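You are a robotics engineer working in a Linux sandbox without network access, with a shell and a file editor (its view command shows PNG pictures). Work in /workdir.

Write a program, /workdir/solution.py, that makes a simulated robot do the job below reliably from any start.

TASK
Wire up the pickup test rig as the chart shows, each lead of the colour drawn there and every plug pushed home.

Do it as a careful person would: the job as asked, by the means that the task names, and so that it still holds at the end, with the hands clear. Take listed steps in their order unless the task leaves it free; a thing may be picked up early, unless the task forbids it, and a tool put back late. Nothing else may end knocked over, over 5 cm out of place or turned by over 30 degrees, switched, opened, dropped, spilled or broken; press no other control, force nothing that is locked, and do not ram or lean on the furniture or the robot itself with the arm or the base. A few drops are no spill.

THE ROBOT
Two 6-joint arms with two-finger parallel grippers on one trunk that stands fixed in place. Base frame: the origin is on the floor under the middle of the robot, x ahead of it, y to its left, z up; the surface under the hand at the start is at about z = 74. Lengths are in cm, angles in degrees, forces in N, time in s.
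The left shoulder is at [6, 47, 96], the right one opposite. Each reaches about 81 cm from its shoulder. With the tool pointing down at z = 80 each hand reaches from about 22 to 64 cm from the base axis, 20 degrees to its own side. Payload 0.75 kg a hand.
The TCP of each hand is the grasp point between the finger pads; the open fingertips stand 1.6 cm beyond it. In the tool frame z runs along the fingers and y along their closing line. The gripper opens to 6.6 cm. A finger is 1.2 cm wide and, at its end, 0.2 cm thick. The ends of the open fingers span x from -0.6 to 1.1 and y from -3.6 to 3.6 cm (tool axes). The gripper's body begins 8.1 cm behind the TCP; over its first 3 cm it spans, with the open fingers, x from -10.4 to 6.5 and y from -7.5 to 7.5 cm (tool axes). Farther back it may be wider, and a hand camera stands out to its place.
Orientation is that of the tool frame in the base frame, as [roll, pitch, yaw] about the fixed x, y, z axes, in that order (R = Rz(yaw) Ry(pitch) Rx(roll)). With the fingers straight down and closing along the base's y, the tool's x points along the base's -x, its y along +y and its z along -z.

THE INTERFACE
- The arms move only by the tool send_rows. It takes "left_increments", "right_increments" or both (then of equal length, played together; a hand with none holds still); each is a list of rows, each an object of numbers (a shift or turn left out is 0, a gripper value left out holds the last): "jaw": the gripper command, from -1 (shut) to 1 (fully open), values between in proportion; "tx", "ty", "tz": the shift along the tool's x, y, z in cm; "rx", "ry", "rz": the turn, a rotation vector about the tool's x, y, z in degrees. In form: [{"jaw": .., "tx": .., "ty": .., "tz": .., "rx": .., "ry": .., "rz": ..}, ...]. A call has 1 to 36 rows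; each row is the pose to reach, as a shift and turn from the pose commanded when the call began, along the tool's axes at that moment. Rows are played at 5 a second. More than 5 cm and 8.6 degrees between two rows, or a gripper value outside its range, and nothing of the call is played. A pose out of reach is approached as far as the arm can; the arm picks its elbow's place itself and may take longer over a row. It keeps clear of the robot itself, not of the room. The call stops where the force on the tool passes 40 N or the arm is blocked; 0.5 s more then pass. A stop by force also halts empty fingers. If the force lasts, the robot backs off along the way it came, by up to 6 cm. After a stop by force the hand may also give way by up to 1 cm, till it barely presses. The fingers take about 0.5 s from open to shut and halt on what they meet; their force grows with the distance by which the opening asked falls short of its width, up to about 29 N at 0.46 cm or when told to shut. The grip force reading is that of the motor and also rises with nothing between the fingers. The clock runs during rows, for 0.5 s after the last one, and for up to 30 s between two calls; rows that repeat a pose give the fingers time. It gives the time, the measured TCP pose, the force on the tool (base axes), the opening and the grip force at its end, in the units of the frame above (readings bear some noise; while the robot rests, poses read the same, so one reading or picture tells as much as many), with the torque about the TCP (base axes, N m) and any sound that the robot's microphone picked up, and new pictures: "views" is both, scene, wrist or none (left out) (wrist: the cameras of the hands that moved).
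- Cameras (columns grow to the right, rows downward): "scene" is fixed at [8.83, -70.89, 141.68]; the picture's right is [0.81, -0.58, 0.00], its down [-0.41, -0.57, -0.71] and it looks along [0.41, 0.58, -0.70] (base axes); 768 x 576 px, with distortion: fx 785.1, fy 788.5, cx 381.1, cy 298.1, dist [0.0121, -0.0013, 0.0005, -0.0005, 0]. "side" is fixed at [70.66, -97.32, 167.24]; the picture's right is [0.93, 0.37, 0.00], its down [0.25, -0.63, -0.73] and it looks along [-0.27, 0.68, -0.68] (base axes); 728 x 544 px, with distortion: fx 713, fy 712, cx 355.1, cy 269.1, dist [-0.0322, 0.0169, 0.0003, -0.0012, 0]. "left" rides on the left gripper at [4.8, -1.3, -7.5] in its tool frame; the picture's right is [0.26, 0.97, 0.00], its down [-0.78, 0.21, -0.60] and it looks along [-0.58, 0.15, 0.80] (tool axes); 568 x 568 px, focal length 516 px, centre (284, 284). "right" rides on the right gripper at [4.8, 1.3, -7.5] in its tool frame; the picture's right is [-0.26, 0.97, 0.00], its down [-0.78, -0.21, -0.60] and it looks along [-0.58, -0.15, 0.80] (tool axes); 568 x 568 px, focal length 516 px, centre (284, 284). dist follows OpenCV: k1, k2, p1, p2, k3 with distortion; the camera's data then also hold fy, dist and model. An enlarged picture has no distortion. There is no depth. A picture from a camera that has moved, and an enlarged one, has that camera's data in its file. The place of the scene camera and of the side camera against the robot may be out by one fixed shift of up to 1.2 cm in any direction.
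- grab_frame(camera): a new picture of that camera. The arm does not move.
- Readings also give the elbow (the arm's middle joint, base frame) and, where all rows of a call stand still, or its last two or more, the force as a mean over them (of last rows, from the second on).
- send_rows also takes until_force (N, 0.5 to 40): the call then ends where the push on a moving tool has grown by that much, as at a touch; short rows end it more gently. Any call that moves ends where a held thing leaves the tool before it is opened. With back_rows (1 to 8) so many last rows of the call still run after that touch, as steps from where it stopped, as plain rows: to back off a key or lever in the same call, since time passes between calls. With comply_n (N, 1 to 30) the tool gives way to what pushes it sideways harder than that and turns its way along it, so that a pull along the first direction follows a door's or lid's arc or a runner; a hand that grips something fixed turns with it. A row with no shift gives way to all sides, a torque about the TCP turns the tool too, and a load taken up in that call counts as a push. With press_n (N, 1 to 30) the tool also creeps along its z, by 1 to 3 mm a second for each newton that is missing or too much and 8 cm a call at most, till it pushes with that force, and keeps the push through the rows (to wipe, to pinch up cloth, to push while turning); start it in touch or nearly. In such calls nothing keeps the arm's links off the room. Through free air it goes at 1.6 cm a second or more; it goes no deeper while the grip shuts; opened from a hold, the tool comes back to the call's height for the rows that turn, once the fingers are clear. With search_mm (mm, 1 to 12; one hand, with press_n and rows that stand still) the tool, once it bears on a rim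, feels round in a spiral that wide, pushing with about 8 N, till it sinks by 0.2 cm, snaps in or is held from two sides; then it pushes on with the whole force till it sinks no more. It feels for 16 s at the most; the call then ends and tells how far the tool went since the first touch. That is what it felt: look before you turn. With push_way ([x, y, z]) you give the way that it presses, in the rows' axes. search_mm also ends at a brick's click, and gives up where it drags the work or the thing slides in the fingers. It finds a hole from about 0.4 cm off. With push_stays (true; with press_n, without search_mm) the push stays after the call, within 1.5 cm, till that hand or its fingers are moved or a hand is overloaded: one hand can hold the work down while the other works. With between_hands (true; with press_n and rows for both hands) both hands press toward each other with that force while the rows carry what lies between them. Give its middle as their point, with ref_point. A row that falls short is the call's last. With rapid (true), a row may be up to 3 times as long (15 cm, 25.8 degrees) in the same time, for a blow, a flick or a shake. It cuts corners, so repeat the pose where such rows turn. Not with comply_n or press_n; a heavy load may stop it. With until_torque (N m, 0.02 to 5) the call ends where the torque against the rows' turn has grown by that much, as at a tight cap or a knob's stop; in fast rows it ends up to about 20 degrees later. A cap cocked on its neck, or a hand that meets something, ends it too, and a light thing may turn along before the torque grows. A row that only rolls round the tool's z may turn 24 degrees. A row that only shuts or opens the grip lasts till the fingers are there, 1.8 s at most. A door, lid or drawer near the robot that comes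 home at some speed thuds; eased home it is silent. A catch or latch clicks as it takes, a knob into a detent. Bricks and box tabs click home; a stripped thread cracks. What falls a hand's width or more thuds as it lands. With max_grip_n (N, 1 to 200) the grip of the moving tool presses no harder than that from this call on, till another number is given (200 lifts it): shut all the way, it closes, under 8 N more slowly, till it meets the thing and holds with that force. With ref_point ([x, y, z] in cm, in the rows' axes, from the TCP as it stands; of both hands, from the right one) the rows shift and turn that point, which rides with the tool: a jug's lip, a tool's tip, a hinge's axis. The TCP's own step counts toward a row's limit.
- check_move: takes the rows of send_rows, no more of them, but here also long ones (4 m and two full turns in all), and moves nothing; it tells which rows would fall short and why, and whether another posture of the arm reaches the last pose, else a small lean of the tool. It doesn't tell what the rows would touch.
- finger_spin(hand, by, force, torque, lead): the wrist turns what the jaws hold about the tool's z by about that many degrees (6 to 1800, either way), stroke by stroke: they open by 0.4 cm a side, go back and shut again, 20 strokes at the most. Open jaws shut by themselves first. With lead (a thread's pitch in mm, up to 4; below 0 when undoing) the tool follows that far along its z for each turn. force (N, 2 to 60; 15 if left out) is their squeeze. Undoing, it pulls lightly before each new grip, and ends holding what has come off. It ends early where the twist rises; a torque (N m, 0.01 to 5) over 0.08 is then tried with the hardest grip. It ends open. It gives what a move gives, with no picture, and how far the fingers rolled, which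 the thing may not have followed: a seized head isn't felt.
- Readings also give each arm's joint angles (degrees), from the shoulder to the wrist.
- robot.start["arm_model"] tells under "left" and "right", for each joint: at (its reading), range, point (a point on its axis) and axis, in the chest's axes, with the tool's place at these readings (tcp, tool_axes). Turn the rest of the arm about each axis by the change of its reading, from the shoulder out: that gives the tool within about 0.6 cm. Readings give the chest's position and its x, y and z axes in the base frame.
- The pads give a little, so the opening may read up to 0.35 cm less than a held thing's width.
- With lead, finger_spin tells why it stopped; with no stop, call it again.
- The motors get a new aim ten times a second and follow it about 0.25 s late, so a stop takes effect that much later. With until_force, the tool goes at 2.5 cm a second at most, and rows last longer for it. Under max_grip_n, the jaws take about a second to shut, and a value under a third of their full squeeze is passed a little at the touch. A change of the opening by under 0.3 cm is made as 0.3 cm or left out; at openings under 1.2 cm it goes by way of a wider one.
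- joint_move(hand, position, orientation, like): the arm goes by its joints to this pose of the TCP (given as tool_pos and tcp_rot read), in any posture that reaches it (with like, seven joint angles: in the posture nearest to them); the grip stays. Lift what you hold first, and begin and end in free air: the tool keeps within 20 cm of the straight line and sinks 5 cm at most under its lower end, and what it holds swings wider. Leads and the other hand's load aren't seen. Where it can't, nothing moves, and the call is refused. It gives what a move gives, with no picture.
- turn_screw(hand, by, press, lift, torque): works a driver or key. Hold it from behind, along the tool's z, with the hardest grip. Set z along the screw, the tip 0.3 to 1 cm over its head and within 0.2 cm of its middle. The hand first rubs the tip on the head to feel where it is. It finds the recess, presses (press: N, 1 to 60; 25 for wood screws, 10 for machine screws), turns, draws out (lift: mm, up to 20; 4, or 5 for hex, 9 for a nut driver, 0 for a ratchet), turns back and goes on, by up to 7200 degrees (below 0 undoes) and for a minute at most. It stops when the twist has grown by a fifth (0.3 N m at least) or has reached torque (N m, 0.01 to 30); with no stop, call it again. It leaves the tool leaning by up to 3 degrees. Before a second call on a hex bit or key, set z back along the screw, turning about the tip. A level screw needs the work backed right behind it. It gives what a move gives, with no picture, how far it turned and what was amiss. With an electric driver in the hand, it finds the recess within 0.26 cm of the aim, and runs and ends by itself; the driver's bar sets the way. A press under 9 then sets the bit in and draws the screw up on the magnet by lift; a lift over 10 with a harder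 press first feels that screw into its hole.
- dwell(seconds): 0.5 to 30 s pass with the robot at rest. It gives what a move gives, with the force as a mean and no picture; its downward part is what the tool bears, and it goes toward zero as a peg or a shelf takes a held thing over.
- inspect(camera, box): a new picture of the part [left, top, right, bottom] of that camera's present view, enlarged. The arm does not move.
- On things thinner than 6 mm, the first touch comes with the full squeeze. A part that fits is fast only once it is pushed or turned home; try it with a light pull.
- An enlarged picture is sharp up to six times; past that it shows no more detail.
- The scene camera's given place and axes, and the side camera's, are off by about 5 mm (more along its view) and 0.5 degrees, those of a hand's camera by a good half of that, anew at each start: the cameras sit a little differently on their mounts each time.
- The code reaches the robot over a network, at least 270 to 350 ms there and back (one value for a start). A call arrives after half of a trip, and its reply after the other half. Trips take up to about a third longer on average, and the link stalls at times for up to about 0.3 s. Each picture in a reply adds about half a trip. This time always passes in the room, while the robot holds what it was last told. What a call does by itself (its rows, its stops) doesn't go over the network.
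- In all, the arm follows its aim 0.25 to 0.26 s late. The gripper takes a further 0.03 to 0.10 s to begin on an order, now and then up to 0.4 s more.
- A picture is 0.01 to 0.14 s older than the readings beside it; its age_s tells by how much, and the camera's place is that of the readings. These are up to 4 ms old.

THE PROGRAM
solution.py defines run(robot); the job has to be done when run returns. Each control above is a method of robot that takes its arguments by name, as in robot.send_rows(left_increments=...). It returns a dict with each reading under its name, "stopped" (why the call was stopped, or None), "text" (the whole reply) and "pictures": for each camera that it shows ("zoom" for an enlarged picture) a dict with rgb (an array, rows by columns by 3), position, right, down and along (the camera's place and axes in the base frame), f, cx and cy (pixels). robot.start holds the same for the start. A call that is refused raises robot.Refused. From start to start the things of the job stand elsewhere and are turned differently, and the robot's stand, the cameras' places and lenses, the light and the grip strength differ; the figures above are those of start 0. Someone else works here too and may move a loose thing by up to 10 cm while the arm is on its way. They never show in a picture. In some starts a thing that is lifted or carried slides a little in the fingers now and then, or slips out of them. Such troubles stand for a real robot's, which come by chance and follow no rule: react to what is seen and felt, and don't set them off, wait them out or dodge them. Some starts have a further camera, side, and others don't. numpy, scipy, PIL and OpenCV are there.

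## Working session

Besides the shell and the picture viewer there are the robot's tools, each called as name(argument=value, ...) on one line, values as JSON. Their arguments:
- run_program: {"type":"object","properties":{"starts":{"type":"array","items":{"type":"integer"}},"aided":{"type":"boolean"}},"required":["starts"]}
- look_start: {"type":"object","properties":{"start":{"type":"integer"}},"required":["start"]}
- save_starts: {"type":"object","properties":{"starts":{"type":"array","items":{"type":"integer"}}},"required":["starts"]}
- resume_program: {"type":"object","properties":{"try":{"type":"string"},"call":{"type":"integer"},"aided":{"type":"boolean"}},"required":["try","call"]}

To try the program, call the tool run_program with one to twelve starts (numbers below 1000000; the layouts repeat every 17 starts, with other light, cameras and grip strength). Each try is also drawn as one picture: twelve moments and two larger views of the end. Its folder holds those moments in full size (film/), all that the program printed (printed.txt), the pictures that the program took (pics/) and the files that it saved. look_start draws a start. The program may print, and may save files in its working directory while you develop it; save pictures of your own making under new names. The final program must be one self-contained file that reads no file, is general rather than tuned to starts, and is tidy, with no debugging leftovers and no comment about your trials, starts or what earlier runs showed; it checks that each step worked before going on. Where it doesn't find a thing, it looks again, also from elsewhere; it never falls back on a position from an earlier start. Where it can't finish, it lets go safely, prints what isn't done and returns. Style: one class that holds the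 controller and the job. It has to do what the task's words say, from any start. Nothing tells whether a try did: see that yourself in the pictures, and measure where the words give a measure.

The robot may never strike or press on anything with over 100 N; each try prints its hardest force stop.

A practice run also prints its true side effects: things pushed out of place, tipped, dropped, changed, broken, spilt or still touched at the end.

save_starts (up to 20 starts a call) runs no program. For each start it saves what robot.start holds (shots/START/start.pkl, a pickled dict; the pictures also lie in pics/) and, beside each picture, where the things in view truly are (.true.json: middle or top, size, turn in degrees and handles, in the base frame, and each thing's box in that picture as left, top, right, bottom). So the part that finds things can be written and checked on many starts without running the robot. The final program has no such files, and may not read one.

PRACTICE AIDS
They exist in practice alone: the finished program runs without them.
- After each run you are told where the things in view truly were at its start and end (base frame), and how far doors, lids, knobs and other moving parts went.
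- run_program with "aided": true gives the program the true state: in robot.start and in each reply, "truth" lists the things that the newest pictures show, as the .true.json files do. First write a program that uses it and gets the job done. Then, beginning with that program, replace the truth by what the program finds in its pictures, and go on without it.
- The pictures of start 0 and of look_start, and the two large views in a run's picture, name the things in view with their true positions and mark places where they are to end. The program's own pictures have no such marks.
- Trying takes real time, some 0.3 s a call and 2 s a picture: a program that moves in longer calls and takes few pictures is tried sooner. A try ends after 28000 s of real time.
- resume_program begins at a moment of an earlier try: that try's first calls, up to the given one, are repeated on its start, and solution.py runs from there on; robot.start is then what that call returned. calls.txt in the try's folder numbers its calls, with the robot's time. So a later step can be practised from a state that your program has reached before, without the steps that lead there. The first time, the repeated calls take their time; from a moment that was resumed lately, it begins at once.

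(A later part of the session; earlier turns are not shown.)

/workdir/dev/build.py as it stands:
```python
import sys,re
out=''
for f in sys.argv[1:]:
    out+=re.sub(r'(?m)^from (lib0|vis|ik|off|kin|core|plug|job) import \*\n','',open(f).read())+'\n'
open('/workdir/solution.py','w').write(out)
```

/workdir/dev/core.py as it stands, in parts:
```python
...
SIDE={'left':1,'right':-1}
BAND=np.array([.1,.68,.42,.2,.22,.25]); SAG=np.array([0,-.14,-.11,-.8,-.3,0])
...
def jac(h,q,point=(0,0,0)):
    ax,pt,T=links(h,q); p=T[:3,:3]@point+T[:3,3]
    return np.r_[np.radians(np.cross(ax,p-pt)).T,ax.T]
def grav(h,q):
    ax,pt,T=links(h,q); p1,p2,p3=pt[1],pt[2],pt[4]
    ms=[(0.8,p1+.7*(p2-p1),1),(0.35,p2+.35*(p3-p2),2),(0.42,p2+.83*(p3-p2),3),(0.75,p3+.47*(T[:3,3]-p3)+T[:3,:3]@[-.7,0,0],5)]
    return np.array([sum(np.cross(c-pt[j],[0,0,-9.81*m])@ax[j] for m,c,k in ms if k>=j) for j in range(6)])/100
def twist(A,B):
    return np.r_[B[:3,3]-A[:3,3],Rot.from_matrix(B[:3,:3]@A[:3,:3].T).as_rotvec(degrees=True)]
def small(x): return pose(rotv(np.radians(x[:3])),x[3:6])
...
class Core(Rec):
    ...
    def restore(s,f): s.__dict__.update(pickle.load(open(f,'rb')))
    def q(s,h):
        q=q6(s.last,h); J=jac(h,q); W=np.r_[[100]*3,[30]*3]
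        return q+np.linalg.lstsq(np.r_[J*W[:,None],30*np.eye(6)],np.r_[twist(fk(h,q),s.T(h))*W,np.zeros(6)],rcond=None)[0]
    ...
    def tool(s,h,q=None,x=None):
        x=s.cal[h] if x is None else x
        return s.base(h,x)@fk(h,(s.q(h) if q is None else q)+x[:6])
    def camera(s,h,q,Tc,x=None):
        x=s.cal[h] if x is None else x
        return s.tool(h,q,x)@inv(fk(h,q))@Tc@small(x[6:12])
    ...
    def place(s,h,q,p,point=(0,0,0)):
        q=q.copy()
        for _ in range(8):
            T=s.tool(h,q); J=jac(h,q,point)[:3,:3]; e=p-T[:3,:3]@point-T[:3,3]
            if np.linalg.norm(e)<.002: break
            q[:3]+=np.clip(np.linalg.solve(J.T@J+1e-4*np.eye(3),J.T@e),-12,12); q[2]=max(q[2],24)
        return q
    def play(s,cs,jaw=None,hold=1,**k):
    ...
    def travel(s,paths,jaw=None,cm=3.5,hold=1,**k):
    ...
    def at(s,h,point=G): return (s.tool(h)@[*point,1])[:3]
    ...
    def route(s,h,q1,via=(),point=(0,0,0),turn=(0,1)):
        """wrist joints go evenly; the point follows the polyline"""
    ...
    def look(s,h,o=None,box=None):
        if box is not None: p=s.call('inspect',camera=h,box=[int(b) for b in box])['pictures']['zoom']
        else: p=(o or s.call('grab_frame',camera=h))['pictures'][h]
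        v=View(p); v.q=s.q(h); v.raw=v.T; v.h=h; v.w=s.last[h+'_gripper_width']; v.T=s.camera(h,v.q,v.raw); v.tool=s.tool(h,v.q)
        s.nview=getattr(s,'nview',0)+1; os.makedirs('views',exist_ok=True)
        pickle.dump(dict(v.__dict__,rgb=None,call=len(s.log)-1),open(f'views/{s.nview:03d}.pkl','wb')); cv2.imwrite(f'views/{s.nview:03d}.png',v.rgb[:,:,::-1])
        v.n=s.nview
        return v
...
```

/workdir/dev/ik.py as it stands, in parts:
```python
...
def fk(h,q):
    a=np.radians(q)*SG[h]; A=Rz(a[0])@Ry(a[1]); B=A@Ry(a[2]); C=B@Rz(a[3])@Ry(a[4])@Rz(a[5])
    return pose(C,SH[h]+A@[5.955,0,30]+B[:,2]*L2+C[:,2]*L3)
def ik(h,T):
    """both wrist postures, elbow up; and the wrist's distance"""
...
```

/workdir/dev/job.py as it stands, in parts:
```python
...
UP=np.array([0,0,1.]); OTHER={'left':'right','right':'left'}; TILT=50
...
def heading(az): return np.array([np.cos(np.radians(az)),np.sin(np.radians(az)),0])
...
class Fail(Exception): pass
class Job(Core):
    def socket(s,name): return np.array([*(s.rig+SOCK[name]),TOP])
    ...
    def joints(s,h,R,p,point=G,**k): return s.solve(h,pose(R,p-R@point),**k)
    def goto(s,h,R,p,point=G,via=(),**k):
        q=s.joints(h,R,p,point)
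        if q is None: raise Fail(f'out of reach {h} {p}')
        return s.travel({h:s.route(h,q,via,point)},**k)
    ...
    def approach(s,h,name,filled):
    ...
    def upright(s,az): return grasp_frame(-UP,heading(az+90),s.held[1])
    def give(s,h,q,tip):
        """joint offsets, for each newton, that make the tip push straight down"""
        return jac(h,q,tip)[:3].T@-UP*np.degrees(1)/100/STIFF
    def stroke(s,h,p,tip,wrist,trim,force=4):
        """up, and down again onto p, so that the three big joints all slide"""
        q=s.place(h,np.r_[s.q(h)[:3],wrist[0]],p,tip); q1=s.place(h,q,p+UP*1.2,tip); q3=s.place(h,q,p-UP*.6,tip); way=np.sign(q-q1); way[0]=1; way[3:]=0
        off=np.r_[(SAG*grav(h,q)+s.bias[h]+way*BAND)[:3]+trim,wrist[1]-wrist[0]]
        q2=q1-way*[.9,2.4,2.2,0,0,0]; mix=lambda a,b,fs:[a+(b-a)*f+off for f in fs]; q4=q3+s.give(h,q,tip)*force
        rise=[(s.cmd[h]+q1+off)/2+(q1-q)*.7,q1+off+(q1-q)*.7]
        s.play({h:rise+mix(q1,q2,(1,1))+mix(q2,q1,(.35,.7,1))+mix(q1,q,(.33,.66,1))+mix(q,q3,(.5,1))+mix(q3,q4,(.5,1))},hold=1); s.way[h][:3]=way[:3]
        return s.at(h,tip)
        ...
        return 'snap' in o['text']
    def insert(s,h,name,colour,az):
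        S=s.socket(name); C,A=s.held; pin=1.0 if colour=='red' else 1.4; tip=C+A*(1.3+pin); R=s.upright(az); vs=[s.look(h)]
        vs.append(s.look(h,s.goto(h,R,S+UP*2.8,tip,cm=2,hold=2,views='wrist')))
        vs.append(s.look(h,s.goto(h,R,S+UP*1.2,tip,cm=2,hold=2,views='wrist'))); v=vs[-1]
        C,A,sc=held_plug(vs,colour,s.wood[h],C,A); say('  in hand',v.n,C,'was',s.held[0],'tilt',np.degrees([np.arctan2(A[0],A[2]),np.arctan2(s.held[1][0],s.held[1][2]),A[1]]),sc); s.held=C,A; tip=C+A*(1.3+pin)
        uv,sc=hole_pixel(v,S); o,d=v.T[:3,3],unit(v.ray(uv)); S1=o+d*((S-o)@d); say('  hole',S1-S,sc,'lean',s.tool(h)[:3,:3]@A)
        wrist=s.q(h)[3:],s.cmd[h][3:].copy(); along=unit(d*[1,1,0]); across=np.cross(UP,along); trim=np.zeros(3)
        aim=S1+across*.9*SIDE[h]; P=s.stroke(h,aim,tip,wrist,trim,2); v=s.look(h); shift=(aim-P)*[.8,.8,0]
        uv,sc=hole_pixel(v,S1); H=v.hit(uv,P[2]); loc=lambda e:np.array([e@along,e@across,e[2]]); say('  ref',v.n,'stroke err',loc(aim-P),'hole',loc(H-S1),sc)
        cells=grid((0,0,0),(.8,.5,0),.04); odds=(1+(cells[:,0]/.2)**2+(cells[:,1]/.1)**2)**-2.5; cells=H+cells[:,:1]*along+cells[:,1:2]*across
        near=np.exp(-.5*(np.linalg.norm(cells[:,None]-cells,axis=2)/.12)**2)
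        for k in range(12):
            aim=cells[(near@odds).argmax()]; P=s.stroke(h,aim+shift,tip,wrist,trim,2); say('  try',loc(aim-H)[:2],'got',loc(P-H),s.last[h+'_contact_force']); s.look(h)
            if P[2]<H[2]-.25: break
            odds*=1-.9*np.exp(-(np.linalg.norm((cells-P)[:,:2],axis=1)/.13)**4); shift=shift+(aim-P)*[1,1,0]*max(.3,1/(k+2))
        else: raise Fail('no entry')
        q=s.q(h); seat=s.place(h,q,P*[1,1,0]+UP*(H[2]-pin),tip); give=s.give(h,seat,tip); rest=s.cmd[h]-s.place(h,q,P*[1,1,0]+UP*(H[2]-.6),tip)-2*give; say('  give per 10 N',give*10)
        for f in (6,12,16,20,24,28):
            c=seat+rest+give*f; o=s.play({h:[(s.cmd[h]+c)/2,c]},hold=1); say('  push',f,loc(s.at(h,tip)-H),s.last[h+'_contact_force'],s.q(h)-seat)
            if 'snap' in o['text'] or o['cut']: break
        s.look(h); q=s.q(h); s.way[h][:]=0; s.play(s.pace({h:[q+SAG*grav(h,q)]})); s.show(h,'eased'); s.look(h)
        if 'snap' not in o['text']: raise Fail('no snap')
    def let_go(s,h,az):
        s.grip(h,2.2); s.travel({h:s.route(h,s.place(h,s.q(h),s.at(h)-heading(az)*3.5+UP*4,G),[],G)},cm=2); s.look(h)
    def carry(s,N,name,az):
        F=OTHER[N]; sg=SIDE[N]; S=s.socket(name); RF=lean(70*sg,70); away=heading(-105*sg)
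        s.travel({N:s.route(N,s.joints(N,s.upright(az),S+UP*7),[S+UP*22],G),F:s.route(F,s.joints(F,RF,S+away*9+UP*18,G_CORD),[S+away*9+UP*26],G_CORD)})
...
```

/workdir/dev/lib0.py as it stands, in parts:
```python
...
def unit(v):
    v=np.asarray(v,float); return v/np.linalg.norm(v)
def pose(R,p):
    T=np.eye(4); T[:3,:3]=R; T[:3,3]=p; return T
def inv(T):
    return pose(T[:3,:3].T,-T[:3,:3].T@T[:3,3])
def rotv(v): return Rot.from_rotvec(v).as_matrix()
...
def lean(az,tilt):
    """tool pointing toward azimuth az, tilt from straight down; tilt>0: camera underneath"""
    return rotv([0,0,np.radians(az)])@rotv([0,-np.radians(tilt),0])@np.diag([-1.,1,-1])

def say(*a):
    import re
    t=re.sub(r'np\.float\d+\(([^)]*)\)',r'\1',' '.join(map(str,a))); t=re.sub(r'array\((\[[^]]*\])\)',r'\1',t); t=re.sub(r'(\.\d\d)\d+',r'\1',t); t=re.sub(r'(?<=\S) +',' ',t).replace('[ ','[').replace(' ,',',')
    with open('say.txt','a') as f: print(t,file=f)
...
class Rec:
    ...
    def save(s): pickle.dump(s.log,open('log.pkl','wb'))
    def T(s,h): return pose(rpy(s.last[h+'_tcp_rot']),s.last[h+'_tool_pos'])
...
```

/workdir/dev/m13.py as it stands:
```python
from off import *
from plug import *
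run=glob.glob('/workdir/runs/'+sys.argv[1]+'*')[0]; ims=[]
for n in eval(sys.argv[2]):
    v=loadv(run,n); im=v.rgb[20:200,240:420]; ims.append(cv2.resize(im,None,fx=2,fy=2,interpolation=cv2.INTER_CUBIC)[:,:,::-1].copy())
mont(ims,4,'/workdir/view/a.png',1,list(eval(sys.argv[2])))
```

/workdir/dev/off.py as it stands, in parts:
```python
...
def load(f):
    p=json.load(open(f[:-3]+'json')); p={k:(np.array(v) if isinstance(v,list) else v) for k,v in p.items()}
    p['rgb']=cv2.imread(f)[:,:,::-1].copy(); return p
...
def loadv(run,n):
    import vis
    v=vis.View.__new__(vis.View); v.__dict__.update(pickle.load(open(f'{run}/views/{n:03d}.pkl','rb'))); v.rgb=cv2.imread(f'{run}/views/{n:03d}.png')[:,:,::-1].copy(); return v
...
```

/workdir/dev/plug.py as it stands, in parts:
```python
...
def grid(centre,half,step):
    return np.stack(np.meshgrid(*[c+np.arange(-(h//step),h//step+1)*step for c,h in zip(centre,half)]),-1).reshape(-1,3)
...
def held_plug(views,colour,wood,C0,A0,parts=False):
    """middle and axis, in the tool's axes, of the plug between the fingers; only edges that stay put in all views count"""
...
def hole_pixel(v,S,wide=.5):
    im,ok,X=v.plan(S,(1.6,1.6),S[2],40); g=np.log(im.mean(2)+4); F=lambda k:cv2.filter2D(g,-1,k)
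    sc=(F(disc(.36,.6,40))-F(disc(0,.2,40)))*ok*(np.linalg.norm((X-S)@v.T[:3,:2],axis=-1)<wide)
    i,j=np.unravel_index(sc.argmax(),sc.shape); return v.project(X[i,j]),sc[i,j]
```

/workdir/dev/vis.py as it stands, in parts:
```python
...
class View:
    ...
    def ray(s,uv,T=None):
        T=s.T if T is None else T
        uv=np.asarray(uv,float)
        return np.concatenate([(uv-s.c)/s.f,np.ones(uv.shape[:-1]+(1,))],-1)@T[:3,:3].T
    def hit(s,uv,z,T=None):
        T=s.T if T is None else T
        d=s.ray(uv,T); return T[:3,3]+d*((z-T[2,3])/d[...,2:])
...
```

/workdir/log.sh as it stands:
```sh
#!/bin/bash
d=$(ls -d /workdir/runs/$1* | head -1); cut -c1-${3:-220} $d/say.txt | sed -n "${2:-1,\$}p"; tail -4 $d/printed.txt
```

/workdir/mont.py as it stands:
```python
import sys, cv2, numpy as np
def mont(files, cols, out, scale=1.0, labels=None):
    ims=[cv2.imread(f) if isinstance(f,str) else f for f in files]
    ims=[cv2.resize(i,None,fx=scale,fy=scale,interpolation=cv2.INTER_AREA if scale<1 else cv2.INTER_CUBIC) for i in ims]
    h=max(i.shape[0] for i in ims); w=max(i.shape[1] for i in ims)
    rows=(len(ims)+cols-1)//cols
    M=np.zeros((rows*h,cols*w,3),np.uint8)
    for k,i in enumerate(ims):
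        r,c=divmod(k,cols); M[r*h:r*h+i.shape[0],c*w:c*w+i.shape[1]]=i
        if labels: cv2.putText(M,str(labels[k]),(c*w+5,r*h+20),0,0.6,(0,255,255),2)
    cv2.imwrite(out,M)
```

```bash
/workdir/log.sh 020
```

```text
  approach pM (29.01, -74.73, 2, [41.23, 60.06, 54.54, 55.88, 32.15, -70.02])
  in hand 3 [0.23 -0.13 1.07] was [0.23 -0. 1.07] tilt [46.7 49.7 0. ] 0.69
  hole [-0.07 -0.02 -0.01] 1.13 lean [0.02 -0.05 -1. ]
  ref 4 stroke err [-0.05 -0.04 0.14] hole [0.31 0.02 -0.14] 1.14
  try [0. 0.] got [0.12 0.06 0.01] [-2.7, 3.6, 6.9]
  try [-0.04 0. ] got [-0.26 0. -0.45] [-6.6, 6.2, 7.8]
  give per 10 N [0. 1.52 1.02 -4.86 0.81 -0.14]
  push 6 [-0.24 0.04 -1.01] [-10.7, 9.8, 16.0] [0.07 -0.37 -0.19 -1.1 0.36 -0.1 ]
   TEXT ['heard: snap']
  push 12 [-0.29 0.06 -1.39] [-3.0, 0.2, 16.8] [0.47 -0.04 -0.73 -3.89 0.29 0.7 ]
15 eased t 176.7 [52.14, -5.3, 80.91] [-178.1, 48.0, 106.8] F [-2.2, 2.6, -2.2] w 1.08 29.1 q [41.7, 60.8, 0.0, 50.9, 46.6, 35.0, -63.6] None
  hanging [10, 11] [([0.39, -0.82, 0.06], [-0.03, -0.23, -0.97], 0.71), ([0.89, -2.55, -0.25], [-0.04, -0.15, -0.99], 0.42)]
dump take_sM.pkl after call 26
  again 12 [([0.22, -0.27, 0.23], [0.01, -0.04, 0.01], 0.67)]
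  settle [0.24, 0.18, 0.23]
33 took t 205.8 [45.93, -5.71, 91.97] [-158.5, 61.4, 129.6] F [6.0, -5.6, 0.1] w 1.12 29.1 q [45.3, 39.5, 0.0, 79.4, 88.4, 25.9, -91.0] None
  held ([-0.02, -0., 1.06], [0.74, -0., 0.68])
  approach sM (28.63, -27.64, 2, [64.86, 50.43, 74.42, -65.69, 31.38, 93.24])
  in hand 17 [-0.14 -0.02 0.95] was [-0.02 -0. 1.06] tilt [55.37 47.4 -0.64] 0.66
  hole [-0.04 -0.1 -0.01] 1.23 lean [-0.13 0.06 -0.99]
  ref 18 stroke err [-0.19 0.2 0.34] hole [0.67 -0.03 -0.34] 0.55
  try [0. 0.] got [0.06 0.01 -0.26] [-1.9, 4.2, 6.2]
  give per 10 N [0. 1.41 0.94 3.99 -0.51 -0.08]
  push 6 [0.18 -0.05 -0.5 ] [-3.8, 7.5, 16.3] [-0.11 -0.9 -0.09 1.21 -0.37 -0.1 ]
  push 12 [0.18 -0.05 -0.53] [-2.1, 6.7, 23.4] [-0.35 -0.89 -0.5 3.29 -0.43 -0.69]
  push 16 [0.15 -0.03 -0.59] [0.3, 1.7, 25.2] [-0.49 -0.89 -0.61 4.33 -0.42 -0.67]
   TEXT ['stopped in row 3 (left hand): the force on the tool passed its limit at 40 N (the readings are from after the stop); the commanded pose is now the measured one']
  push 20 [-0.24 -0. -1.17] [-2.1, -0.8, 4.2] [-0.44 -0.65 -0.37 5.52 -0.42 -0.3 ]
52 eased t 238.3 [41.92, -7.05, 79.96] [-170.3, 42.5, 165.9] F [1.6, -6.5, -1.1] w 1.09 29.1 q [63.4, 52.1, 0.0, 68.3, 131.0, -31.5, -98.1] None
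FAIL no snap
```

```bash
cd /workdir/dev; sed -i 's/v.rgb\[20:200,240:420\]/v.rgb[40:400,220:400]/; s/fx=2,fy=2/fx=1.3,fy=1.3/; s/mont(ims,4/mont(ims,7/' m13.py; python3 m13.py 020 '[3,4,5,6,7,8,14,15,16,17,18,19,20,21]'
```

```text
(no output)
```

View /workdir/view/a.png

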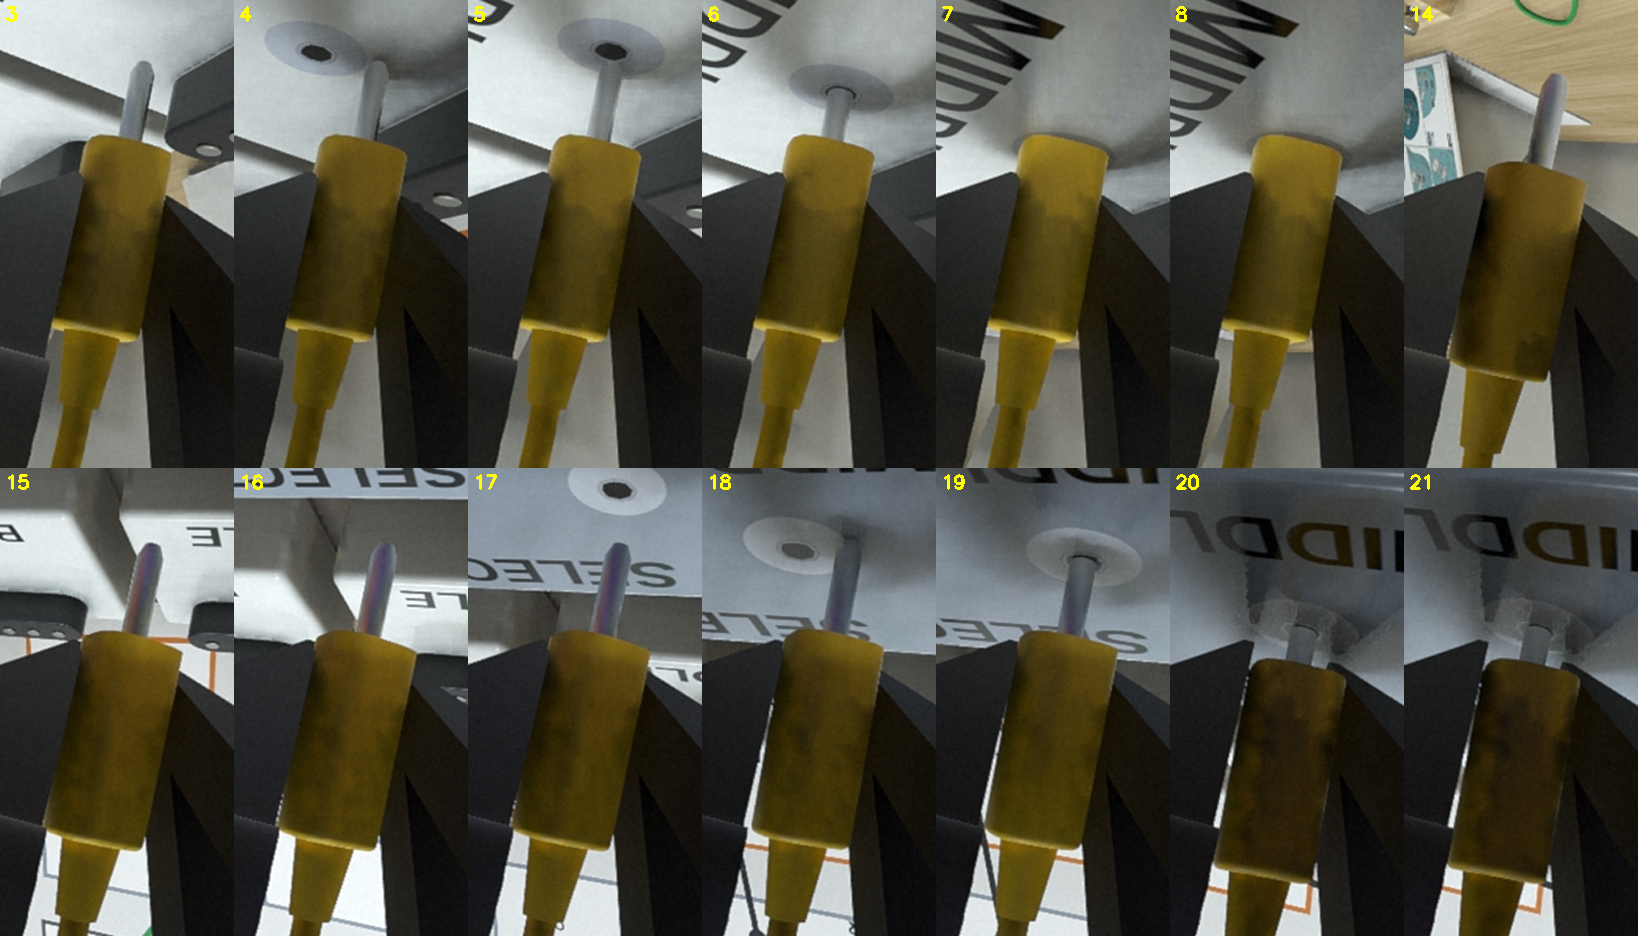

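```bash
cd /workdir/dev && python3 - <<'EOF'
s=open('job.py').read()
i=s.index('    def insert('); j=s.index('    def let_go(')
s=s[:i]+'''    def enter(s,h,name,colour,az,wrong=0):
        S=s.socket(name); C,A=s.held; pin=1.0 if colour=='red' else 1.4; tip=C+A*(1.3+pin); R=s.upright(az)@rotv([0,np.radians(wrong),0]); vs=[s.look(h)]
        vs.append(s.look(h,s.goto(h,R,S+UP*2.8,tip,cm=2,hold=2,views='wrist')))
        vs.append(s.look(h,s.goto(h,R,S+UP*1.2,tip,cm=2,hold=2,views='wrist'))); v=vs[-1]
        C,A,sc=held_plug(vs,colour,s.wood[h],C,A); say('  in hand',v.n,C,'was',s.held[0],'tilt',np.degrees([np.arctan2(A[0],A[2]),np.arctan2(s.held[1][0],s.held[1][2]),A[1]]),sc); tip=C+A*(1.3+pin)
        seen=inv(vs[0].T)@vs[0].tool@[*tip,1]
        uv,sc=hole_pixel(v,S); o,d=v.T[:3,3],unit(v.ray(uv)); S1=o+d*((S-o)@d); say('  hole',S1-S,sc,'lean',s.tool(h)[:3,:3]@A)
        wrist=s.q(h)[3:],s.cmd[h][3:].copy(); along=unit(d*[1,1,0]); across=np.cross(UP,along); trim=np.zeros(3)
        aim=S1+across*.9*SIDE[h]; P=s.stroke(h,aim,tip,wrist,trim,2); v=s.look(h); shift=(aim-P)*[.8,.8,0]; Pv=(v.T@seen)[:3]
        uv,sc=hole_pixel(v,S1); H=P+v.hit(uv,Pv[2])-Pv; s.loc=loc=lambda e:np.array([e@along,e@across,e[2]]); say('  ref',v.n,'stroke err',loc(aim-P),'hole',loc(H-S1),sc)
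        cells=grid((0,0,0),(.8,.5,0),.04); odds=(1+(cells[:,0]/.2)**2+(cells[:,1]/.1)**2)**-2.5; cells=H+cells[:,:1]*along+cells[:,1:2]*across
        near=np.exp(-.5*(np.linalg.norm(cells[:,None]-cells,axis=2)/.12)**2)
        for k in range(12):
            aim=cells[(near@odds).argmax()]; P=s.stroke(h,aim+shift,tip,wrist,trim,2); say('  try',loc(aim-H)[:2],'got',loc(P-H),s.last[h+'_contact_force'])
            if P[2]<H[2]-.2: break
            odds*=1-.9*np.exp(-(np.linalg.norm((cells-P)[:,:2],axis=1)/.13)**4); shift=shift+(aim-P)*[1,1,0]*max(.3,1/(k+2))
        else: raise Fail('no entry')
        return np.r_[P[:2],H[2]],tip
    def bear(s,h,q,tip,force):
        """hold posture q and push down with this force"""
        now=s.q(h); way=np.where(np.abs(q-now)>.15,np.sign(q-now),0)
        c=q+SAG*grav(h,q)+s.bias[h]+way*BAND+s.give(h,q,tip)*force
        return s.play({h:[s.cmd[h]+(c-s.cmd[h])*f for f in (.33,.66,1)]},hold=1)
'''+s[j:]
open('job.py','w').write(s)
EOF
cat > e16.py <<'EOF'
def run(robot):
    s=Job(robot); s.restore('/workdir/runs/013_start0/cord_pM.pkl'); s.held=s.memo['held']; s.dangle=s.memo['dangle']; h=N='left'; F='right'; colour='yellow'
    aF=70; RF=lean(aF,70)
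    s.goto(F,RF,s.at(F,G_CORD)-heading(aF)*9+UP*9,G_CORD,via=[s.at(F,G_CORD)-heading(aF)*9])
    name='pM'; az=s.approach(N,name,[]); s.carry(N,name,az)
    for wrong in (5,-5,9,-9):
        say('WRONG',wrong)
        try: H,tip=s.enter(h,name,colour,az,wrong)
        except Fail: break
        R0=s.tool(h)[:3,:3]
        for back,f in [(0,3),(0,7)]+[(b*np.sign(wrong),5) for b in (3,6,9)[:1+abs(wrong)//3]]:
            R=R0@rotv([0,-np.radians(back),0]); q=s.joints(h,R,s.at(h,tip)*[0,0,1]+H*[1,1,0]-UP*.3,tip)
            o=s.bear(h,q,tip,f); say('   back',back,'f',f,s.loc(s.at(h,tip)-H),s.last[h+'_contact_force'],'turned',twist(pose(R0,H),s.tool(h))[3:])
            if 'snap' in o['text']: return
        s.look(h); s.way[h][:]=0; s.cmd[h]=s.cmd[h]; q=s.q(h); s.bear(h,q,tip,0)
        s.travel({N:s.route(N,s.place(N,s.q(N),s.at(N)+UP*7,G),[],G)},cm=1)
    s.save()
EOF
python3 build.py lib0.py ik.py vis.py plug.py core.py job.py e16.py
```

```text
(no output)
```

resume_program(try="013_start0", call=48)

```text
start 0: the program ran to its end; ended at 234 s after 32 calls; force stops 3, the hardest at 40 N; side effects: tr middle lead b is still touched; tr middle lead is still touched; picture: runs/021_start0/film.png
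truly, at the start (base frame, cm): blue lead middle [56.1, 25.7, 74.3]; blue plug middle [57.3, 16.3, 74.6], turned 131.0 degrees; blue plug middle [53.3, 16.6, 74.6], turned 42.0 degrees; yellow lead middle [49.8, 27.4, 74.3]; yellow plug middle [48.3, 18.0, 74.6], turned 95.0 degrees; yellow plug middle [44.5, 19.4, 74.6], turned 102.0 degrees; red lead middle [38.0, 26.2, 74.3]; red plug middle [38.4, 16.9, 74.6], turned 130.0 degrees; red plug middle [34.5, 17.6, 74.6], turned 126.0 degrees; black lead middle [24.3, 25.5, 74.3]; black plug middle [26.7, 16.2, 74.6], turned 141.0 degrees; black plug middle [22.7, 16.1, 74.6], turned 122.0 degrees; green lead middle [58.6, -40.0, 74.3]; green plug middle [54.9, -31.2, 74.6], turned 82.0 degrees; green plug middle [51.7, -33.5, 74.6], turned 170.0 degrees; black lead middle [44.2, -41.9, 74.3]
truly, at the end (base frame, cm): blue lead middle [56.1, 25.7, 74.3]; blue plug middle [57.3, 16.3, 74.6], turned 131.0 degrees; blue plug middle [53.3, 16.6, 74.6], turned 46.0 degrees; yellow lead middle [53.7, -11.6, 92.4]; yellow plug middle [49.3, -15.5, 88.3], turned 113.0 degrees; yellow plug middle [52.5, -8.0, 81.5], turned 104.0 degrees; red lead middle [38.0, 26.2, 74.3]; red plug middle [38.4, 16.9, 74.6], turned 130.0 degrees; red plug middle [34.5, 17.6, 74.6], turned 126.0 degrees; black lead middle [24.3, 25.5, 74.3]; black plug middle [26.7, 16.2, 74.6], turned 141.0 degrees; black plug middle [22.7, 16.1, 74.6], turned 122.0 degrees; green lead middle [58.6, -40.0, 74.3]; green plug middle [54.9, -31.2, 74.6], turned 82.0 degrees; green plug middle [51.7, -33.5, 74.6], turned 170.0 degrees; black lead middle [44.2, -41.9, 74.3]
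```

```bash
/workdir/log.sh 021
```

```text
  approach pM (29.01, -74.73, 2, [41.23, 60.06, 54.54, 55.88, 32.15, -70.02])
WRONG 5
  in hand 3 [0.17 -0.14 1.02] was [0.23 -0. 1.07] tilt [46.27 49.7 0.13] 0.69
  hole [-0.07 -0.03 -0.01] 1.14 lean [0. 0.02 -1. ]
  ref 4 stroke err [-0.07 -0.2 0.07] hole [0.13 0.04 -0.07] 1.24
  try [0. 0.] got [-0.06 0.01 -0.38] [-11.2, 12.0, 7.1]
   back 0 f 3 [-0.02 -0.02 -0.44] [-4.9, 2.7, 6.0] turned [0.52 -0.62 -0.46]
   back 0 f 7 [-0.08 -0. -0.71] [-2.1, -0.5, 9.6] turned [1.26 -1.31 -1.26]
   back 3 f 5 [-0.05 -0. -0.78] [7.3, -6.9, 5.2] turned [-1.75 -1.75 -1.07]
   back 6 f 5 [-0.04 -0.05 -0.87] [6.6, -5.6, 5.2] turned [-4.52 -2.39 -1.57]
   TEXT ['stopped in row 7 (left hand): the force on the tool passed its limit at 40 N (the readings are from after the stop); the commanded pose is now the measured one']
WRONG -5
   TEXT ['stopped in row 7 (left hand): the force on the tool passed its limit at 40 N (the readings are from after the stop); the commanded pose is now the measured one']
  in hand 8 [0.12 -0.16 0.99] was [0.23 -0. 1.07] tilt [38.98 49.7 0.9 ] 0.47
  hole [-0.04 -0.08 0.18] 0.41 lean [0.07 -0.24 -0.97]
   TEXT ['stopped in row 3 (left hand): the force on the tool passed its limit at 40 N (the readings are from after the stop); the commanded pose is now the measured one']
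  ref 9 stroke err [-0.08 0.96 0.74] hole [2.59 0.03 -0.74] 0.39
  try [0. 0.] got [0.37 1.23 1.9 ] [-8.5, 6.0, 4.9]
  try [0. 0.] got [0.03 0.72 1.36] [-7.5, 5.7, 3.0]
  try [0. 0.] got [0.18 0.4 1.41] [-1.3, 1.2, 1.3]
  try [0. 0.] got [-0.02 0.25 1.34] [-7.0, 7.1, 2.3]
  try [0. 0.] got [0.01 0.32 1.66] [-5.1, 3.3, 3.1]
  try [0. 0.] got [0.01 0.16 1.5 ] [-6.1, 5.4, 2.8]
  try [0. 0.] got [0.14 0.13 1.67] [-3.1, 3.0, 2.0]
  try [-0.04 0. ] got [-0.06 0.1 1.33] [-7.5, 6.0, 2.9]
  try [-0. -0.04] got [-0.01 -0.01 1.3 ] [-0.9, 1.3, 1.8]
  try [0.12 -0.04] got [-0.02 -0.03 1.39] [-7.5, 6.9, 3.5]
  try [0.16 -0.04] got [0.2 -0.06 1.46] [-3.7, 3.7, 2.1]
  try [-0.2 0. ] got [-0.19 0.06 1.53] [-6.1, 5.5, 2.5]
```

```bash
cd /workdir/dev && cat > e17.py <<'EOF'
def run(robot):
    s=Job(robot); s.restore('/workdir/runs/013_start0/cord_pM.pkl'); s.held=s.memo['held']; s.dangle=s.memo['dangle']; h=N='left'; F='right'; colour='yellow'
    aF=70; RF=lean(aF,70)
    s.goto(F,RF,s.at(F,G_CORD)-heading(aF)*9+UP*9,G_CORD,via=[s.at(F,G_CORD)-heading(aF)*9])
    name='pM'; az=s.approach(N,name,[]); s.carry(N,name,az); wrong=WRONG
    H,tip=s.enter(h,name,colour,az,wrong); R0=s.tool(h)[:3,:3]
    for back,f in [(0,5),(0,10),(0,14)]+[(b*np.sign(wrong),10) for b in (3,6,9)]+[(wrong,14),(wrong,18)]:
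        R=R0@rotv([0,-np.radians(back),0]); q=s.joints(h,R,s.at(h,tip)*[0,0,1]+H*[1,1,0]-UP*.4,tip)
        o=s.bear(h,q,tip,f); say('   back',back,'f',f,s.loc(s.at(h,tip)-H),s.last[h+'_contact_force'],'turned',twist(pose(R0,H),s.tool(h))[3:]); s.look(h)
        if 'snap' in o['text'] or o['cut']: return
EOF
(echo WRONG=9; cat e17.py) > e.py; python3 build.py lib0.py ik.py vis.py plug.py core.py job.py e.py
```

```text
(no output)
```

resume_program(try="013_start0", call=48)

```text
start 0: the program ran to its end; ended at 186 s after 24 calls; force stops 0; side effects: tr middle lead b is still touched; tr middle lead is still touched; picture: runs/022_start0/film.png
truly, at the start (base frame, cm): blue lead middle [56.1, 25.7, 74.3]; blue plug middle [57.3, 16.3, 74.6], turned 131.0 degrees; blue plug middle [53.3, 16.6, 74.6], turned 42.0 degrees; yellow lead middle [49.8, 27.4, 74.3]; yellow plug middle [48.3, 18.0, 74.6], turned 95.0 degrees; yellow plug middle [44.5, 19.4, 74.6], turned 102.0 degrees; red lead middle [38.0, 26.2, 74.3]; red plug middle [38.4, 16.9, 74.6], turned 130.0 degrees; red plug middle [34.5, 17.6, 74.6], turned 126.0 degrees; black lead middle [24.3, 25.5, 74.3]; black plug middle [26.7, 16.2, 74.6], turned 141.0 degrees; black plug middle [22.7, 16.1, 74.6], turned 122.0 degrees; green lead middle [58.6, -40.0, 74.3]; green plug middle [54.9, -31.2, 74.6], turned 82.0 degrees; green plug middle [51.7, -33.5, 74.6], turned 170.0 degrees; black lead middle [44.2, -41.9, 74.3]
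truly, at the end (base frame, cm): blue lead middle [56.1, 25.7, 74.3]; blue plug middle [57.3, 16.3, 74.6], turned 131.0 degrees; blue plug middle [53.3, 16.6, 74.6], turned 46.0 degrees; yellow lead middle [52.9, -10.4, 91.5]; yellow plug middle [49.5, -15.4, 88.4], turned 133.0 degrees; yellow plug middle [51.5, -6.5, 79.9], turned 102.0 degrees; red lead middle [38.0, 26.2, 74.3]; red plug middle [38.4, 16.9, 74.6], turned 130.0 degrees; red plug middle [34.5, 17.6, 74.6], turned 126.0 degrees; black lead middle [24.3, 25.5, 74.3]; black plug middle [26.7, 16.2, 74.6], turned 141.0 degrees; black plug middle [22.7, 16.1, 74.6], turned 122.0 degrees; green lead middle [58.6, -40.0, 74.3]; green plug middle [54.9, -31.2, 74.6], turned 82.0 degrees; green plug middle [51.7, -33.5, 74.6], turned 170.0 degrees; black lead middle [44.2, -41.9, 74.3]
```

```bash
/workdir/log.sh 022; cd /workdir/dev; (echo WRONG=-9; cat e17.py) > e.py; python3 build.py lib0.py ik.py vis.py plug.py core.py job.py e.py
```

```text
  approach pM (29.01, -74.73, 2, [41.23, 60.06, 54.54, 55.88, 32.15, -70.02])
  in hand 3 [0.17 -0.14 1.03] was [0.23 -0. 1.07] tilt [46.27 49.7 0. ] 0.70
  hole [-0.07 -0.02 -0.02] 1.15 lean [-0.02 0.09 -1. ]
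  ref 4 stroke err [-0.23 -0.04 0.08] hole [0.13 0.01 -0.08] 1.21
  try [0. 0.] got [-0.05 0.02 -0.25] [-2.8, 4.3, 6.6]
   back 0 f 5 [-0.03 0.01 -0.38] [-6.5, 5.0, 10.9] turned [0.66 -0.75 -0.63]
   back 0 f 10 [-0.05 0.03 -0.53] [-1.5, 0.7, 18.5] turned [1.6 -1.86 -1.42]
   back 0 f 14 [-0.07 0.02 -0.52] [2.9, -5.2, 23.1] turned [2.35 -2.76 -1.95]
   back 3 f 10 [-0.07 0.03 -0.55] [7.6, -10.3, 8.9] turned [-0.6 -3.5 -2.37]
   back 6 f 10 [-0.05 -0. -0.69] [10.7, -12.8, 8.7] turned [-3.46 -4.42 -2.79]
   back 9 f 10 [-0.05 -0. -0.73] [9.1, -9.8, 10.4] turned [-6.46 -5.33 -2.75]
   back 9 f 14 [-0.1 0.01 -0.82] [0.0, -4.2, 19.9] turned [-6.09 -5.63 -2.8 ]
   back 9 f 18 [-0.19 0.11 -0.89] [-3.2, -2.5, 26.0] turned [-5.22 -6.34 -3.48]
```

resume_program(try="013_start0", call=48)

```text
start 0: the program ran to its end; ended at 198 s after 27 calls; force stops 0; side effects: tr middle lead b is still touched; tr middle lead is still touched; picture: runs/023_start0/film.png
truly, at the start (base frame, cm): blue lead middle [56.1, 25.7, 74.3]; blue plug middle [57.3, 16.3, 74.6], turned 131.0 degrees; blue plug middle [53.3, 16.6, 74.6], turned 42.0 degrees; yellow lead middle [49.8, 27.4, 74.3]; yellow plug middle [48.3, 18.0, 74.6], turned 95.0 degrees; yellow plug middle [44.5, 19.4, 74.6], turned 102.0 degrees; red lead middle [38.0, 26.2, 74.3]; red plug middle [38.4, 16.9, 74.6], turned 130.0 degrees; red plug middle [34.5, 17.6, 74.6], turned 126.0 degrees; black lead middle [24.3, 25.5, 74.3]; black plug middle [26.7, 16.2, 74.6], turned 141.0 degrees; black plug middle [22.7, 16.1, 74.6], turned 122.0 degrees; green lead middle [58.6, -40.0, 74.3]; green plug middle [54.9, -31.2, 74.6], turned 82.0 degrees; green plug middle [51.7, -33.5, 74.6], turned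 170.0 degrees; black lead middle [44.2, -41.9, 74.3]
truly, at the end (base frame, cm): blue lead middle [56.1, 25.7, 74.3]; blue plug middle [57.3, 16.3, 74.6], turned 131.0 degrees; blue plug middle [53.3, 16.6, 74.6], turned 46.0 degrees; yellow lead middle [53.1, -10.8, 91.3]; yellow plug middle [49.6, -15.4, 88.5], turned 129.0 degrees; yellow plug middle [51.6, -6.6, 79.7], turned 102.0 degrees; red lead middle [38.0, 26.2, 74.3]; red plug middle [38.4, 16.9, 74.6], turned 130.0 degrees; red plug middle [34.5, 17.6, 74.6], turned 126.0 degrees; black lead middle [24.3, 25.5, 74.3]; black plug middle [26.7, 16.2, 74.6], turned 141.0 degrees; black plug middle [22.7, 16.1, 74.6], turned 122.0 degrees; green lead middle [58.6, -40.0, 74.3]; green plug middle [54.9, -31.2, 74.6], turned 82.0 degrees; green plug middle [51.7, -33.5, 74.6], turned 170.0 degrees; black lead middle [44.2, -41.9, 74.3]
```

```bash
/workdir/log.sh 023
```

```text
  approach pM (29.01, -74.73, 2, [41.23, 60.06, 54.54, 55.88, 32.15, -70.02])
  in hand 3 [0.26 -0.03 1.1 ] was [0.23 -0. 1.07] tilt [47.39 49.7 0. ] 0.71
  hole [-0.06 -0.02 -0.01] 1.05 lean [0.05 -0.18 -0.98]
  ref 4 stroke err [-0.12 -0.14 0.2 ] hole [0.22 0.09 -0.2 ] 0.92
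  try [0. 0.] got [-0.01 0.06 -0.08] [-11.8, 12.5, 10.6]
  try [0. -0.04] got [-0.08 0.03 -0.19] [-12.5, 12.2, 11.3]
  try [0.12 -0.04] got [0.14 0.02 -0.06] [-13.2, 13.6, 12.2]
  try [-0.04 -0.08] got [-0.02 0.02 -0.34] [-6.9, 5.9, 8.0]
   back 0 f 5 [0.01 -0. -0.58] [-0.1, -0.8, 9.1] turned [0.65 -1.62 -1.04]
   back 0 f 10 [0.01 0.01 -0.71] [-4.8, 2.9, 17.2] turned [1.86 -2.42 -1.66]
   back 0 f 14 [0.03 0.03 -0.69] [8.2, -9.4, 19.5] turned [2.33 -3.89 -2.54]
   back -3 f 10 [-0.05 0.01 -0.73] [-5.3, 3.2, 17.4] turned [4.7 -1.93 -1.79]
   back -6 f 10 [-0.07 0.01 -0.89] [-5.7, 3.3, 17.0] turned [7.64 -0.93 -1.79]
   back -9 f 10 [-0.11 0.04 -0.96] [-5.4, 3.5, 18.0] turned [10.51 0.31 -1.81]
   back -9 f 14 [-0.11 0.07 -0.97] [3.8, -5.8, 22.6] turned [10.94 -0.54 -1.82]
   back -9 f 18 [-0.15 0.09 -1.01] [6.8, -6.9, 28.7] turned [11.59 -1.46 -2.28]
```

```bash
cd /workdir/dev; cat > m18.py <<'EOF'
from off import *
from core import *
import glob
h='left'
for run in ('020','022','023'):
    d=glob.glob(f'/workdir/runs/{run}*')[0]
    for n in (1,2,3,4,5,8):
        v=loadv(d,n); print(run,n,(inv(fk(h,v.q))@v.raw)[:3,3],end=' | ')
    print()
log=pickle.load(open('/workdir/runs/020_start0/log.pkl','rb'))
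s=Core.__new__(Core); s.last={}
st=pickle.load(open('/workdir/runs/013_start0/cord_pM.pkl','rb')); T=fk(h,st['cmd'][h]); D=[];Tq=[]
for i,(n,k,o) in enumerate(log):
    s.last.update(o)
    if n=='send_rows' and 'left_increments' in k:
        if o['stopped']: break
        r=k['left_increments'][-1]; T=T@pose(rotv(np.radians([r['rx'],r['ry'],r['rz']])),[r['tx'],r['ty'],r['tz']])
        q=s.q(h); c=min(ik(h,T)[0],key=lambda a:np.abs(a-q).sum()); J=jac(h,q)
        tau=-(J[:3].T@s.last['left_contact_force']*57.3/100+J[3:].T@s.last['left_ft_torque'])
        D.append(c-q-SAG*grav(h,q)); Tq.append(tau); print(i,D[-1].round(2),tau.round(2))
D,Tq=np.array(D),np.array(Tq)
print([np.polyfit(D[:,j],Tq[:,j],1) for j in range(6)])
EOF
python3 m18.py
```

```text
020 1 [ 4.8   -1.369 -7.439] | 020 2 [ 4.76  -1.403 -7.481] | 020 3 [ 4.759 -1.384 -7.488] | 020 4 [ 4.732 -1.358 -7.474] | 020 5 [ 4.744 -1.389 -7.489] | 020 8 [ 4.747 -1.375 -7.495] | 
022 1 [ 4.741 -1.374 -7.482] | 022 2 [ 4.778 -1.393 -7.485] | 022 3 [ 4.752 -1.383 -7.536] | 022 4 [ 4.729 -1.356 -7.507] | 022 5 [ 4.761 -1.389 -7.517] | 022 8 [ 4.745 -1.399 -7.498] | 
023 1 [ 4.849 -1.292 -7.47 ] | 023 2 [ 4.751 -1.403 -7.477] | 023 3 [ 4.748 -1.387 -7.502] | 023 4 [ 4.717 -1.347 -7.473] | 023 5 [ 4.752 -1.406 -7.453] | 023 8 [ 4.741 -1.372 -7.47 ] | 
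2 [-0.26  1.1  -0.38 -0.45  0.26  0.69] [ 0.32  1.01  0.41  0.03 -0.06  0.07]
4 [-0.26  0.91 -0.6   0.08 -0.07 -0.12] [-1.14  0.93 -1.06  0.07 -1.38  0.02]
5 [-0.28  0.91  0.27  0.06  0.37  0.  ] [ 0.37  1.52  1.16 -0.14  0.27  0.05]
6 [-0.01  1.53 -0.11 -0.49  0.06 -0.21] [-0.76  4.04  1.36 -0.43 -0.49 -0.04]
8 [ 0.06  1.45  0.21 -0.77 -0.08  0.  ] [ 0.26  4.13  1.7  -0.29 -0.15  0.02]
10 [ 0.07  1.42 -0.34 -0.48  0.   -0.18] [-0.68  3.99  0.83 -0.31 -1.01 -0.02]
12 [-0.    2.2   0.39 -1.33 -0.03 -0.13] [-0.95  8.89  2.85 -0.86 -1.16 -0.11]
13 [-0.4   2.79  1.54 -1.44  0.53 -1.02] [-1.35 11.64  6.52 -1.69  0.7  -0.12]
15 [-0.01 -0.1   0.41  0.69 -0.45 -0.82] [-0.   -2.07 -1.74  0.35 -0.63  0.03]
17 [ 0.01 -0.14  0.52  0.57 -0.49 -0.73] [-0.9  -0.8  -1.68  0.17 -1.13 -0.  ]
18 [-0.13 -0.79 -0.36 -0.93  0.08  1.19] [ 1.05 -1.53  1.05  0.04  1.25  0.05]
20 [-0.2  -0.96  0.34  0.27  0.28 -0.16] [ 1.17 -0.59  1.63 -0.19  1.37  0.04]
24 [ 0.17 -0.82  0.37  0.46 -0.38 -0.35] [ 0.2  -1.13  1.07 -0.06  0.46  0.05]
25 [ 0.01  0.71 -0.56  0.5   0.39 -0.64] [-0.53  0.02 -1.74  0.16 -0.67 -0.08]
27 [-0.03  0.97 -0.84  0.17  0.4  -0.22] [-0.8   0.35 -1.    0.22 -0.41  0.02]
29 [ 0.15  0.77 -0.58 -0.25 -0.02  0.03] [-0.15  0.93 -0.96  0.12 -0.64 -0.04]
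30 [ 0.19 -0.79  0.25 -0.75 -0.08  0.73] [ 0.65 -1.51  0.74 -0.08  0.85  0.04]
31 [ 0.21 -0.96  0.2  -0.77 -0.13  0.71] [ 0.57 -1.76  0.57 -0.14  0.84 -0.03]
33 [ 0.21 -0.88  0.1  -0.56 -0.14  0.32] [ 0.88  0.41  1.98 -0.38  0.63 -0.02]
38 [ 0.2   0.83 -0.6  -0.06 -0.24  0.23] [ 0.61 -0.18 -1.8  -0.2   0.99  0.04]
41 [ 0.16  0.83  0.44 -0.14  0.33  0.4 ] [-0.3   0.81  0.7   0.01 -0.13 -0.08]
42 [-0.12  0.94  0.   -0.46  0.08  0.82] [ 0.1   0.92 -0.14  0.05  0.34  0.03]
43 [ 0.1   1.15 -0.12  0.27 -0.01  0.58] [0.79 2.41 0.2  0.25 0.65 0.11]
45 [ 0.1   1.28 -0.34  0.81 -0.06 -0.  ] [ 0.56  3.19  0.86  0.2   0.57 -0.02]
47 [0.2  2.31 0.38 1.19 0.11 0.06] [0.55 9.18 3.57 0.82 0.56 0.07]
48 [ 0.45  3.15  1.35  1.5  -0.14  0.61] [ 1.17 14.02  6.68  1.62  0.22  0.19]
49 [ 0.59  3.72  1.83  2.06 -0.35  0.55] [ 0.76 15.97  8.9   1.99 -0.57  0.21]
[array([1.502, 0.027]), array([ 3.484, -0.265]), array([3.349, 0.74 ]), array([0.709, 0.057]), array([0.523, 0.043]), array([0.065, 0.012])]
```

```bash
cd /workdir/dev && sed -i 's/^STIFF=.*/STIFF=np.array([1.8,5.3,4.6,1.0,1.0,.5])/' core.py && python3 - <<'EOF'
s=open('core.py').read()
s=s.replace("v.T=s.camera(h,v.q,v.raw); v.tool=s.tool(h,v.q)","v.T=s.camera(h,v.q,v.raw)\n        M=s.memo.setdefault('mounts'+h,[]); M.append((inv(fk(h,v.q))@v.raw)[:3,3]); s.mount[h][:3,3]=np.median(M,0); v.tool=v.T@inv(s.mount[h]@small(s.cal[h][6:12]))")
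open('core.py','w').write(s)
s=open('job.py').read()
s=s.replace("v=vs[-1]\n        C,A,sc=held_plug(vs,","v=vs[-1]; vs=vs[::-1]\n        C,A,sc=held_plug(vs,")
open('job.py','w').write(s)
EOF
sed -i 's/for back,f in .*/for back,f in [(0,5),(0,10),(0,14),(0,18)]+[(b*np.sign(wrong),10) for b in (3,6)]+[(wrong,14),(wrong,18),(wrong,22)]:/' e17.py
(echo WRONG=7; cat e17.py) > e.py; python3 build.py lib0.py ik.py vis.py plug.py core.py job.py e.py
```

```text
(no output)
```

resume_program(try="013_start0", call=48)

```text
start 0: the program ran to its end; ended at 183 s after 22 calls; force stops 0; side effects: tr middle lead b is still touched; tr middle lead is still touched; picture: runs/024_start0/film.png
truly, at the start (base frame, cm): blue lead middle [56.1, 25.7, 74.3]; blue plug middle [57.3, 16.3, 74.6], turned 131.0 degrees; blue plug middle [53.3, 16.6, 74.6], turned 42.0 degrees; yellow lead middle [49.8, 27.4, 74.3]; yellow plug middle [48.3, 18.0, 74.6], turned 95.0 degrees; yellow plug middle [44.5, 19.4, 74.6], turned 102.0 degrees; red lead middle [38.0, 26.2, 74.3]; red plug middle [38.4, 16.9, 74.6], turned 130.0 degrees; red plug middle [34.5, 17.6, 74.6], turned 126.0 degrees; black lead middle [24.3, 25.5, 74.3]; black plug middle [26.7, 16.2, 74.6], turned 141.0 degrees; black plug middle [22.7, 16.1, 74.6], turned 122.0 degrees; green lead middle [58.6, -40.0, 74.3]; green plug middle [54.9, -31.2, 74.6], turned 82.0 degrees; green plug middle [51.7, -33.5, 74.6], turned 170.0 degrees; black lead middle [44.2, -41.9, 74.3]
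truly, at the end (base frame, cm): blue lead middle [56.1, 25.7, 74.3]; blue plug middle [57.3, 16.3, 74.6], turned 131.0 degrees; blue plug middle [53.3, 16.6, 74.6], turned 46.0 degrees; yellow lead middle [53.0, -10.5, 91.2]; yellow plug middle [49.5, -15.4, 88.4], turned 133.0 degrees; yellow plug middle [51.7, -6.5, 79.3], turned 105.0 degrees; red lead middle [38.0, 26.2, 74.3]; red plug middle [38.4, 16.9, 74.6], turned 130.0 degrees; red plug middle [34.5, 17.6, 74.6], turned 126.0 degrees; black lead middle [24.3, 25.5, 74.3]; black plug middle [26.7, 16.2, 74.6], turned 141.0 degrees; black plug middle [22.7, 16.1, 74.6], turned 122.0 degrees; green lead middle [58.6, -40.0, 74.3]; green plug middle [54.9, -31.2, 74.6], turned 82.0 degrees; green plug middle [51.7, -33.5, 74.6], turned 170.0 degrees; black lead middle [44.2, -41.9, 74.3]
```

```bash
/workdir/log.sh 024; cd /workdir/dev; (echo WRONG=-7; cat e17.py) > e.py; python3 build.py lib0.py ik.py vis.py plug.py core.py job.py e.py
```

```text
  approach pM (29.01, -74.73, 2, [41.23, 60.06, 54.54, 55.88, 32.15, -70.02])
  in hand 3 [0.18 -0.13 1.04] was [0.23 -0. 1.07] tilt [46.45 49.7 0.13] 0.69
  hole [-0.07 -0.02 -0.02] 1.10 lean [-0.01 0.06 -1. ]
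  ref 4 stroke err [-0.22 -0.11 0.09] hole [0.14 0.01 -0.09] 1.22
  try [0. 0.] got [-0.07 0.03 -0.28] [-4.2, 5.5, 6.4]
   back 0 f 5 [0.01 -0.01 -0.4 ] [1.2, 0.2, 10.7] turned [-0.43 -0.04 -0.43]
   back 0 f 10 [-0.03 0.01 -0.64] [-6.8, 8.2, 15.4] turned [-0.03 0.17 0.02]
   back 0 f 14 [-0.03 0.02 -0.67] [-5.9, 6.0, 19.5] turned [-0.08 -0.13 -0.67]
   back 0 f 18 [-0.04 0.02 -0.69] [-4.0, 4.5, 22.4] turned [-0.08 0.1 -0.35]
   back 3 f 10 [-0.02 0. -0.71] [3.3, -3.3, 8.1] turned [-2.86 -1.12 -0.47]
   back 6 f 10 [-0.01 -0.03 -0.84] [9.4, -8.7, 5.6] turned [-5.84 -2.12 -0.64]
   TEXT ['heard: snap']
   back 7 f 14 [-0.02 -0.02 -1.4 ] [6.5, -6.4, 13.9] turned [-6.66 -2.49 -0.42]
```

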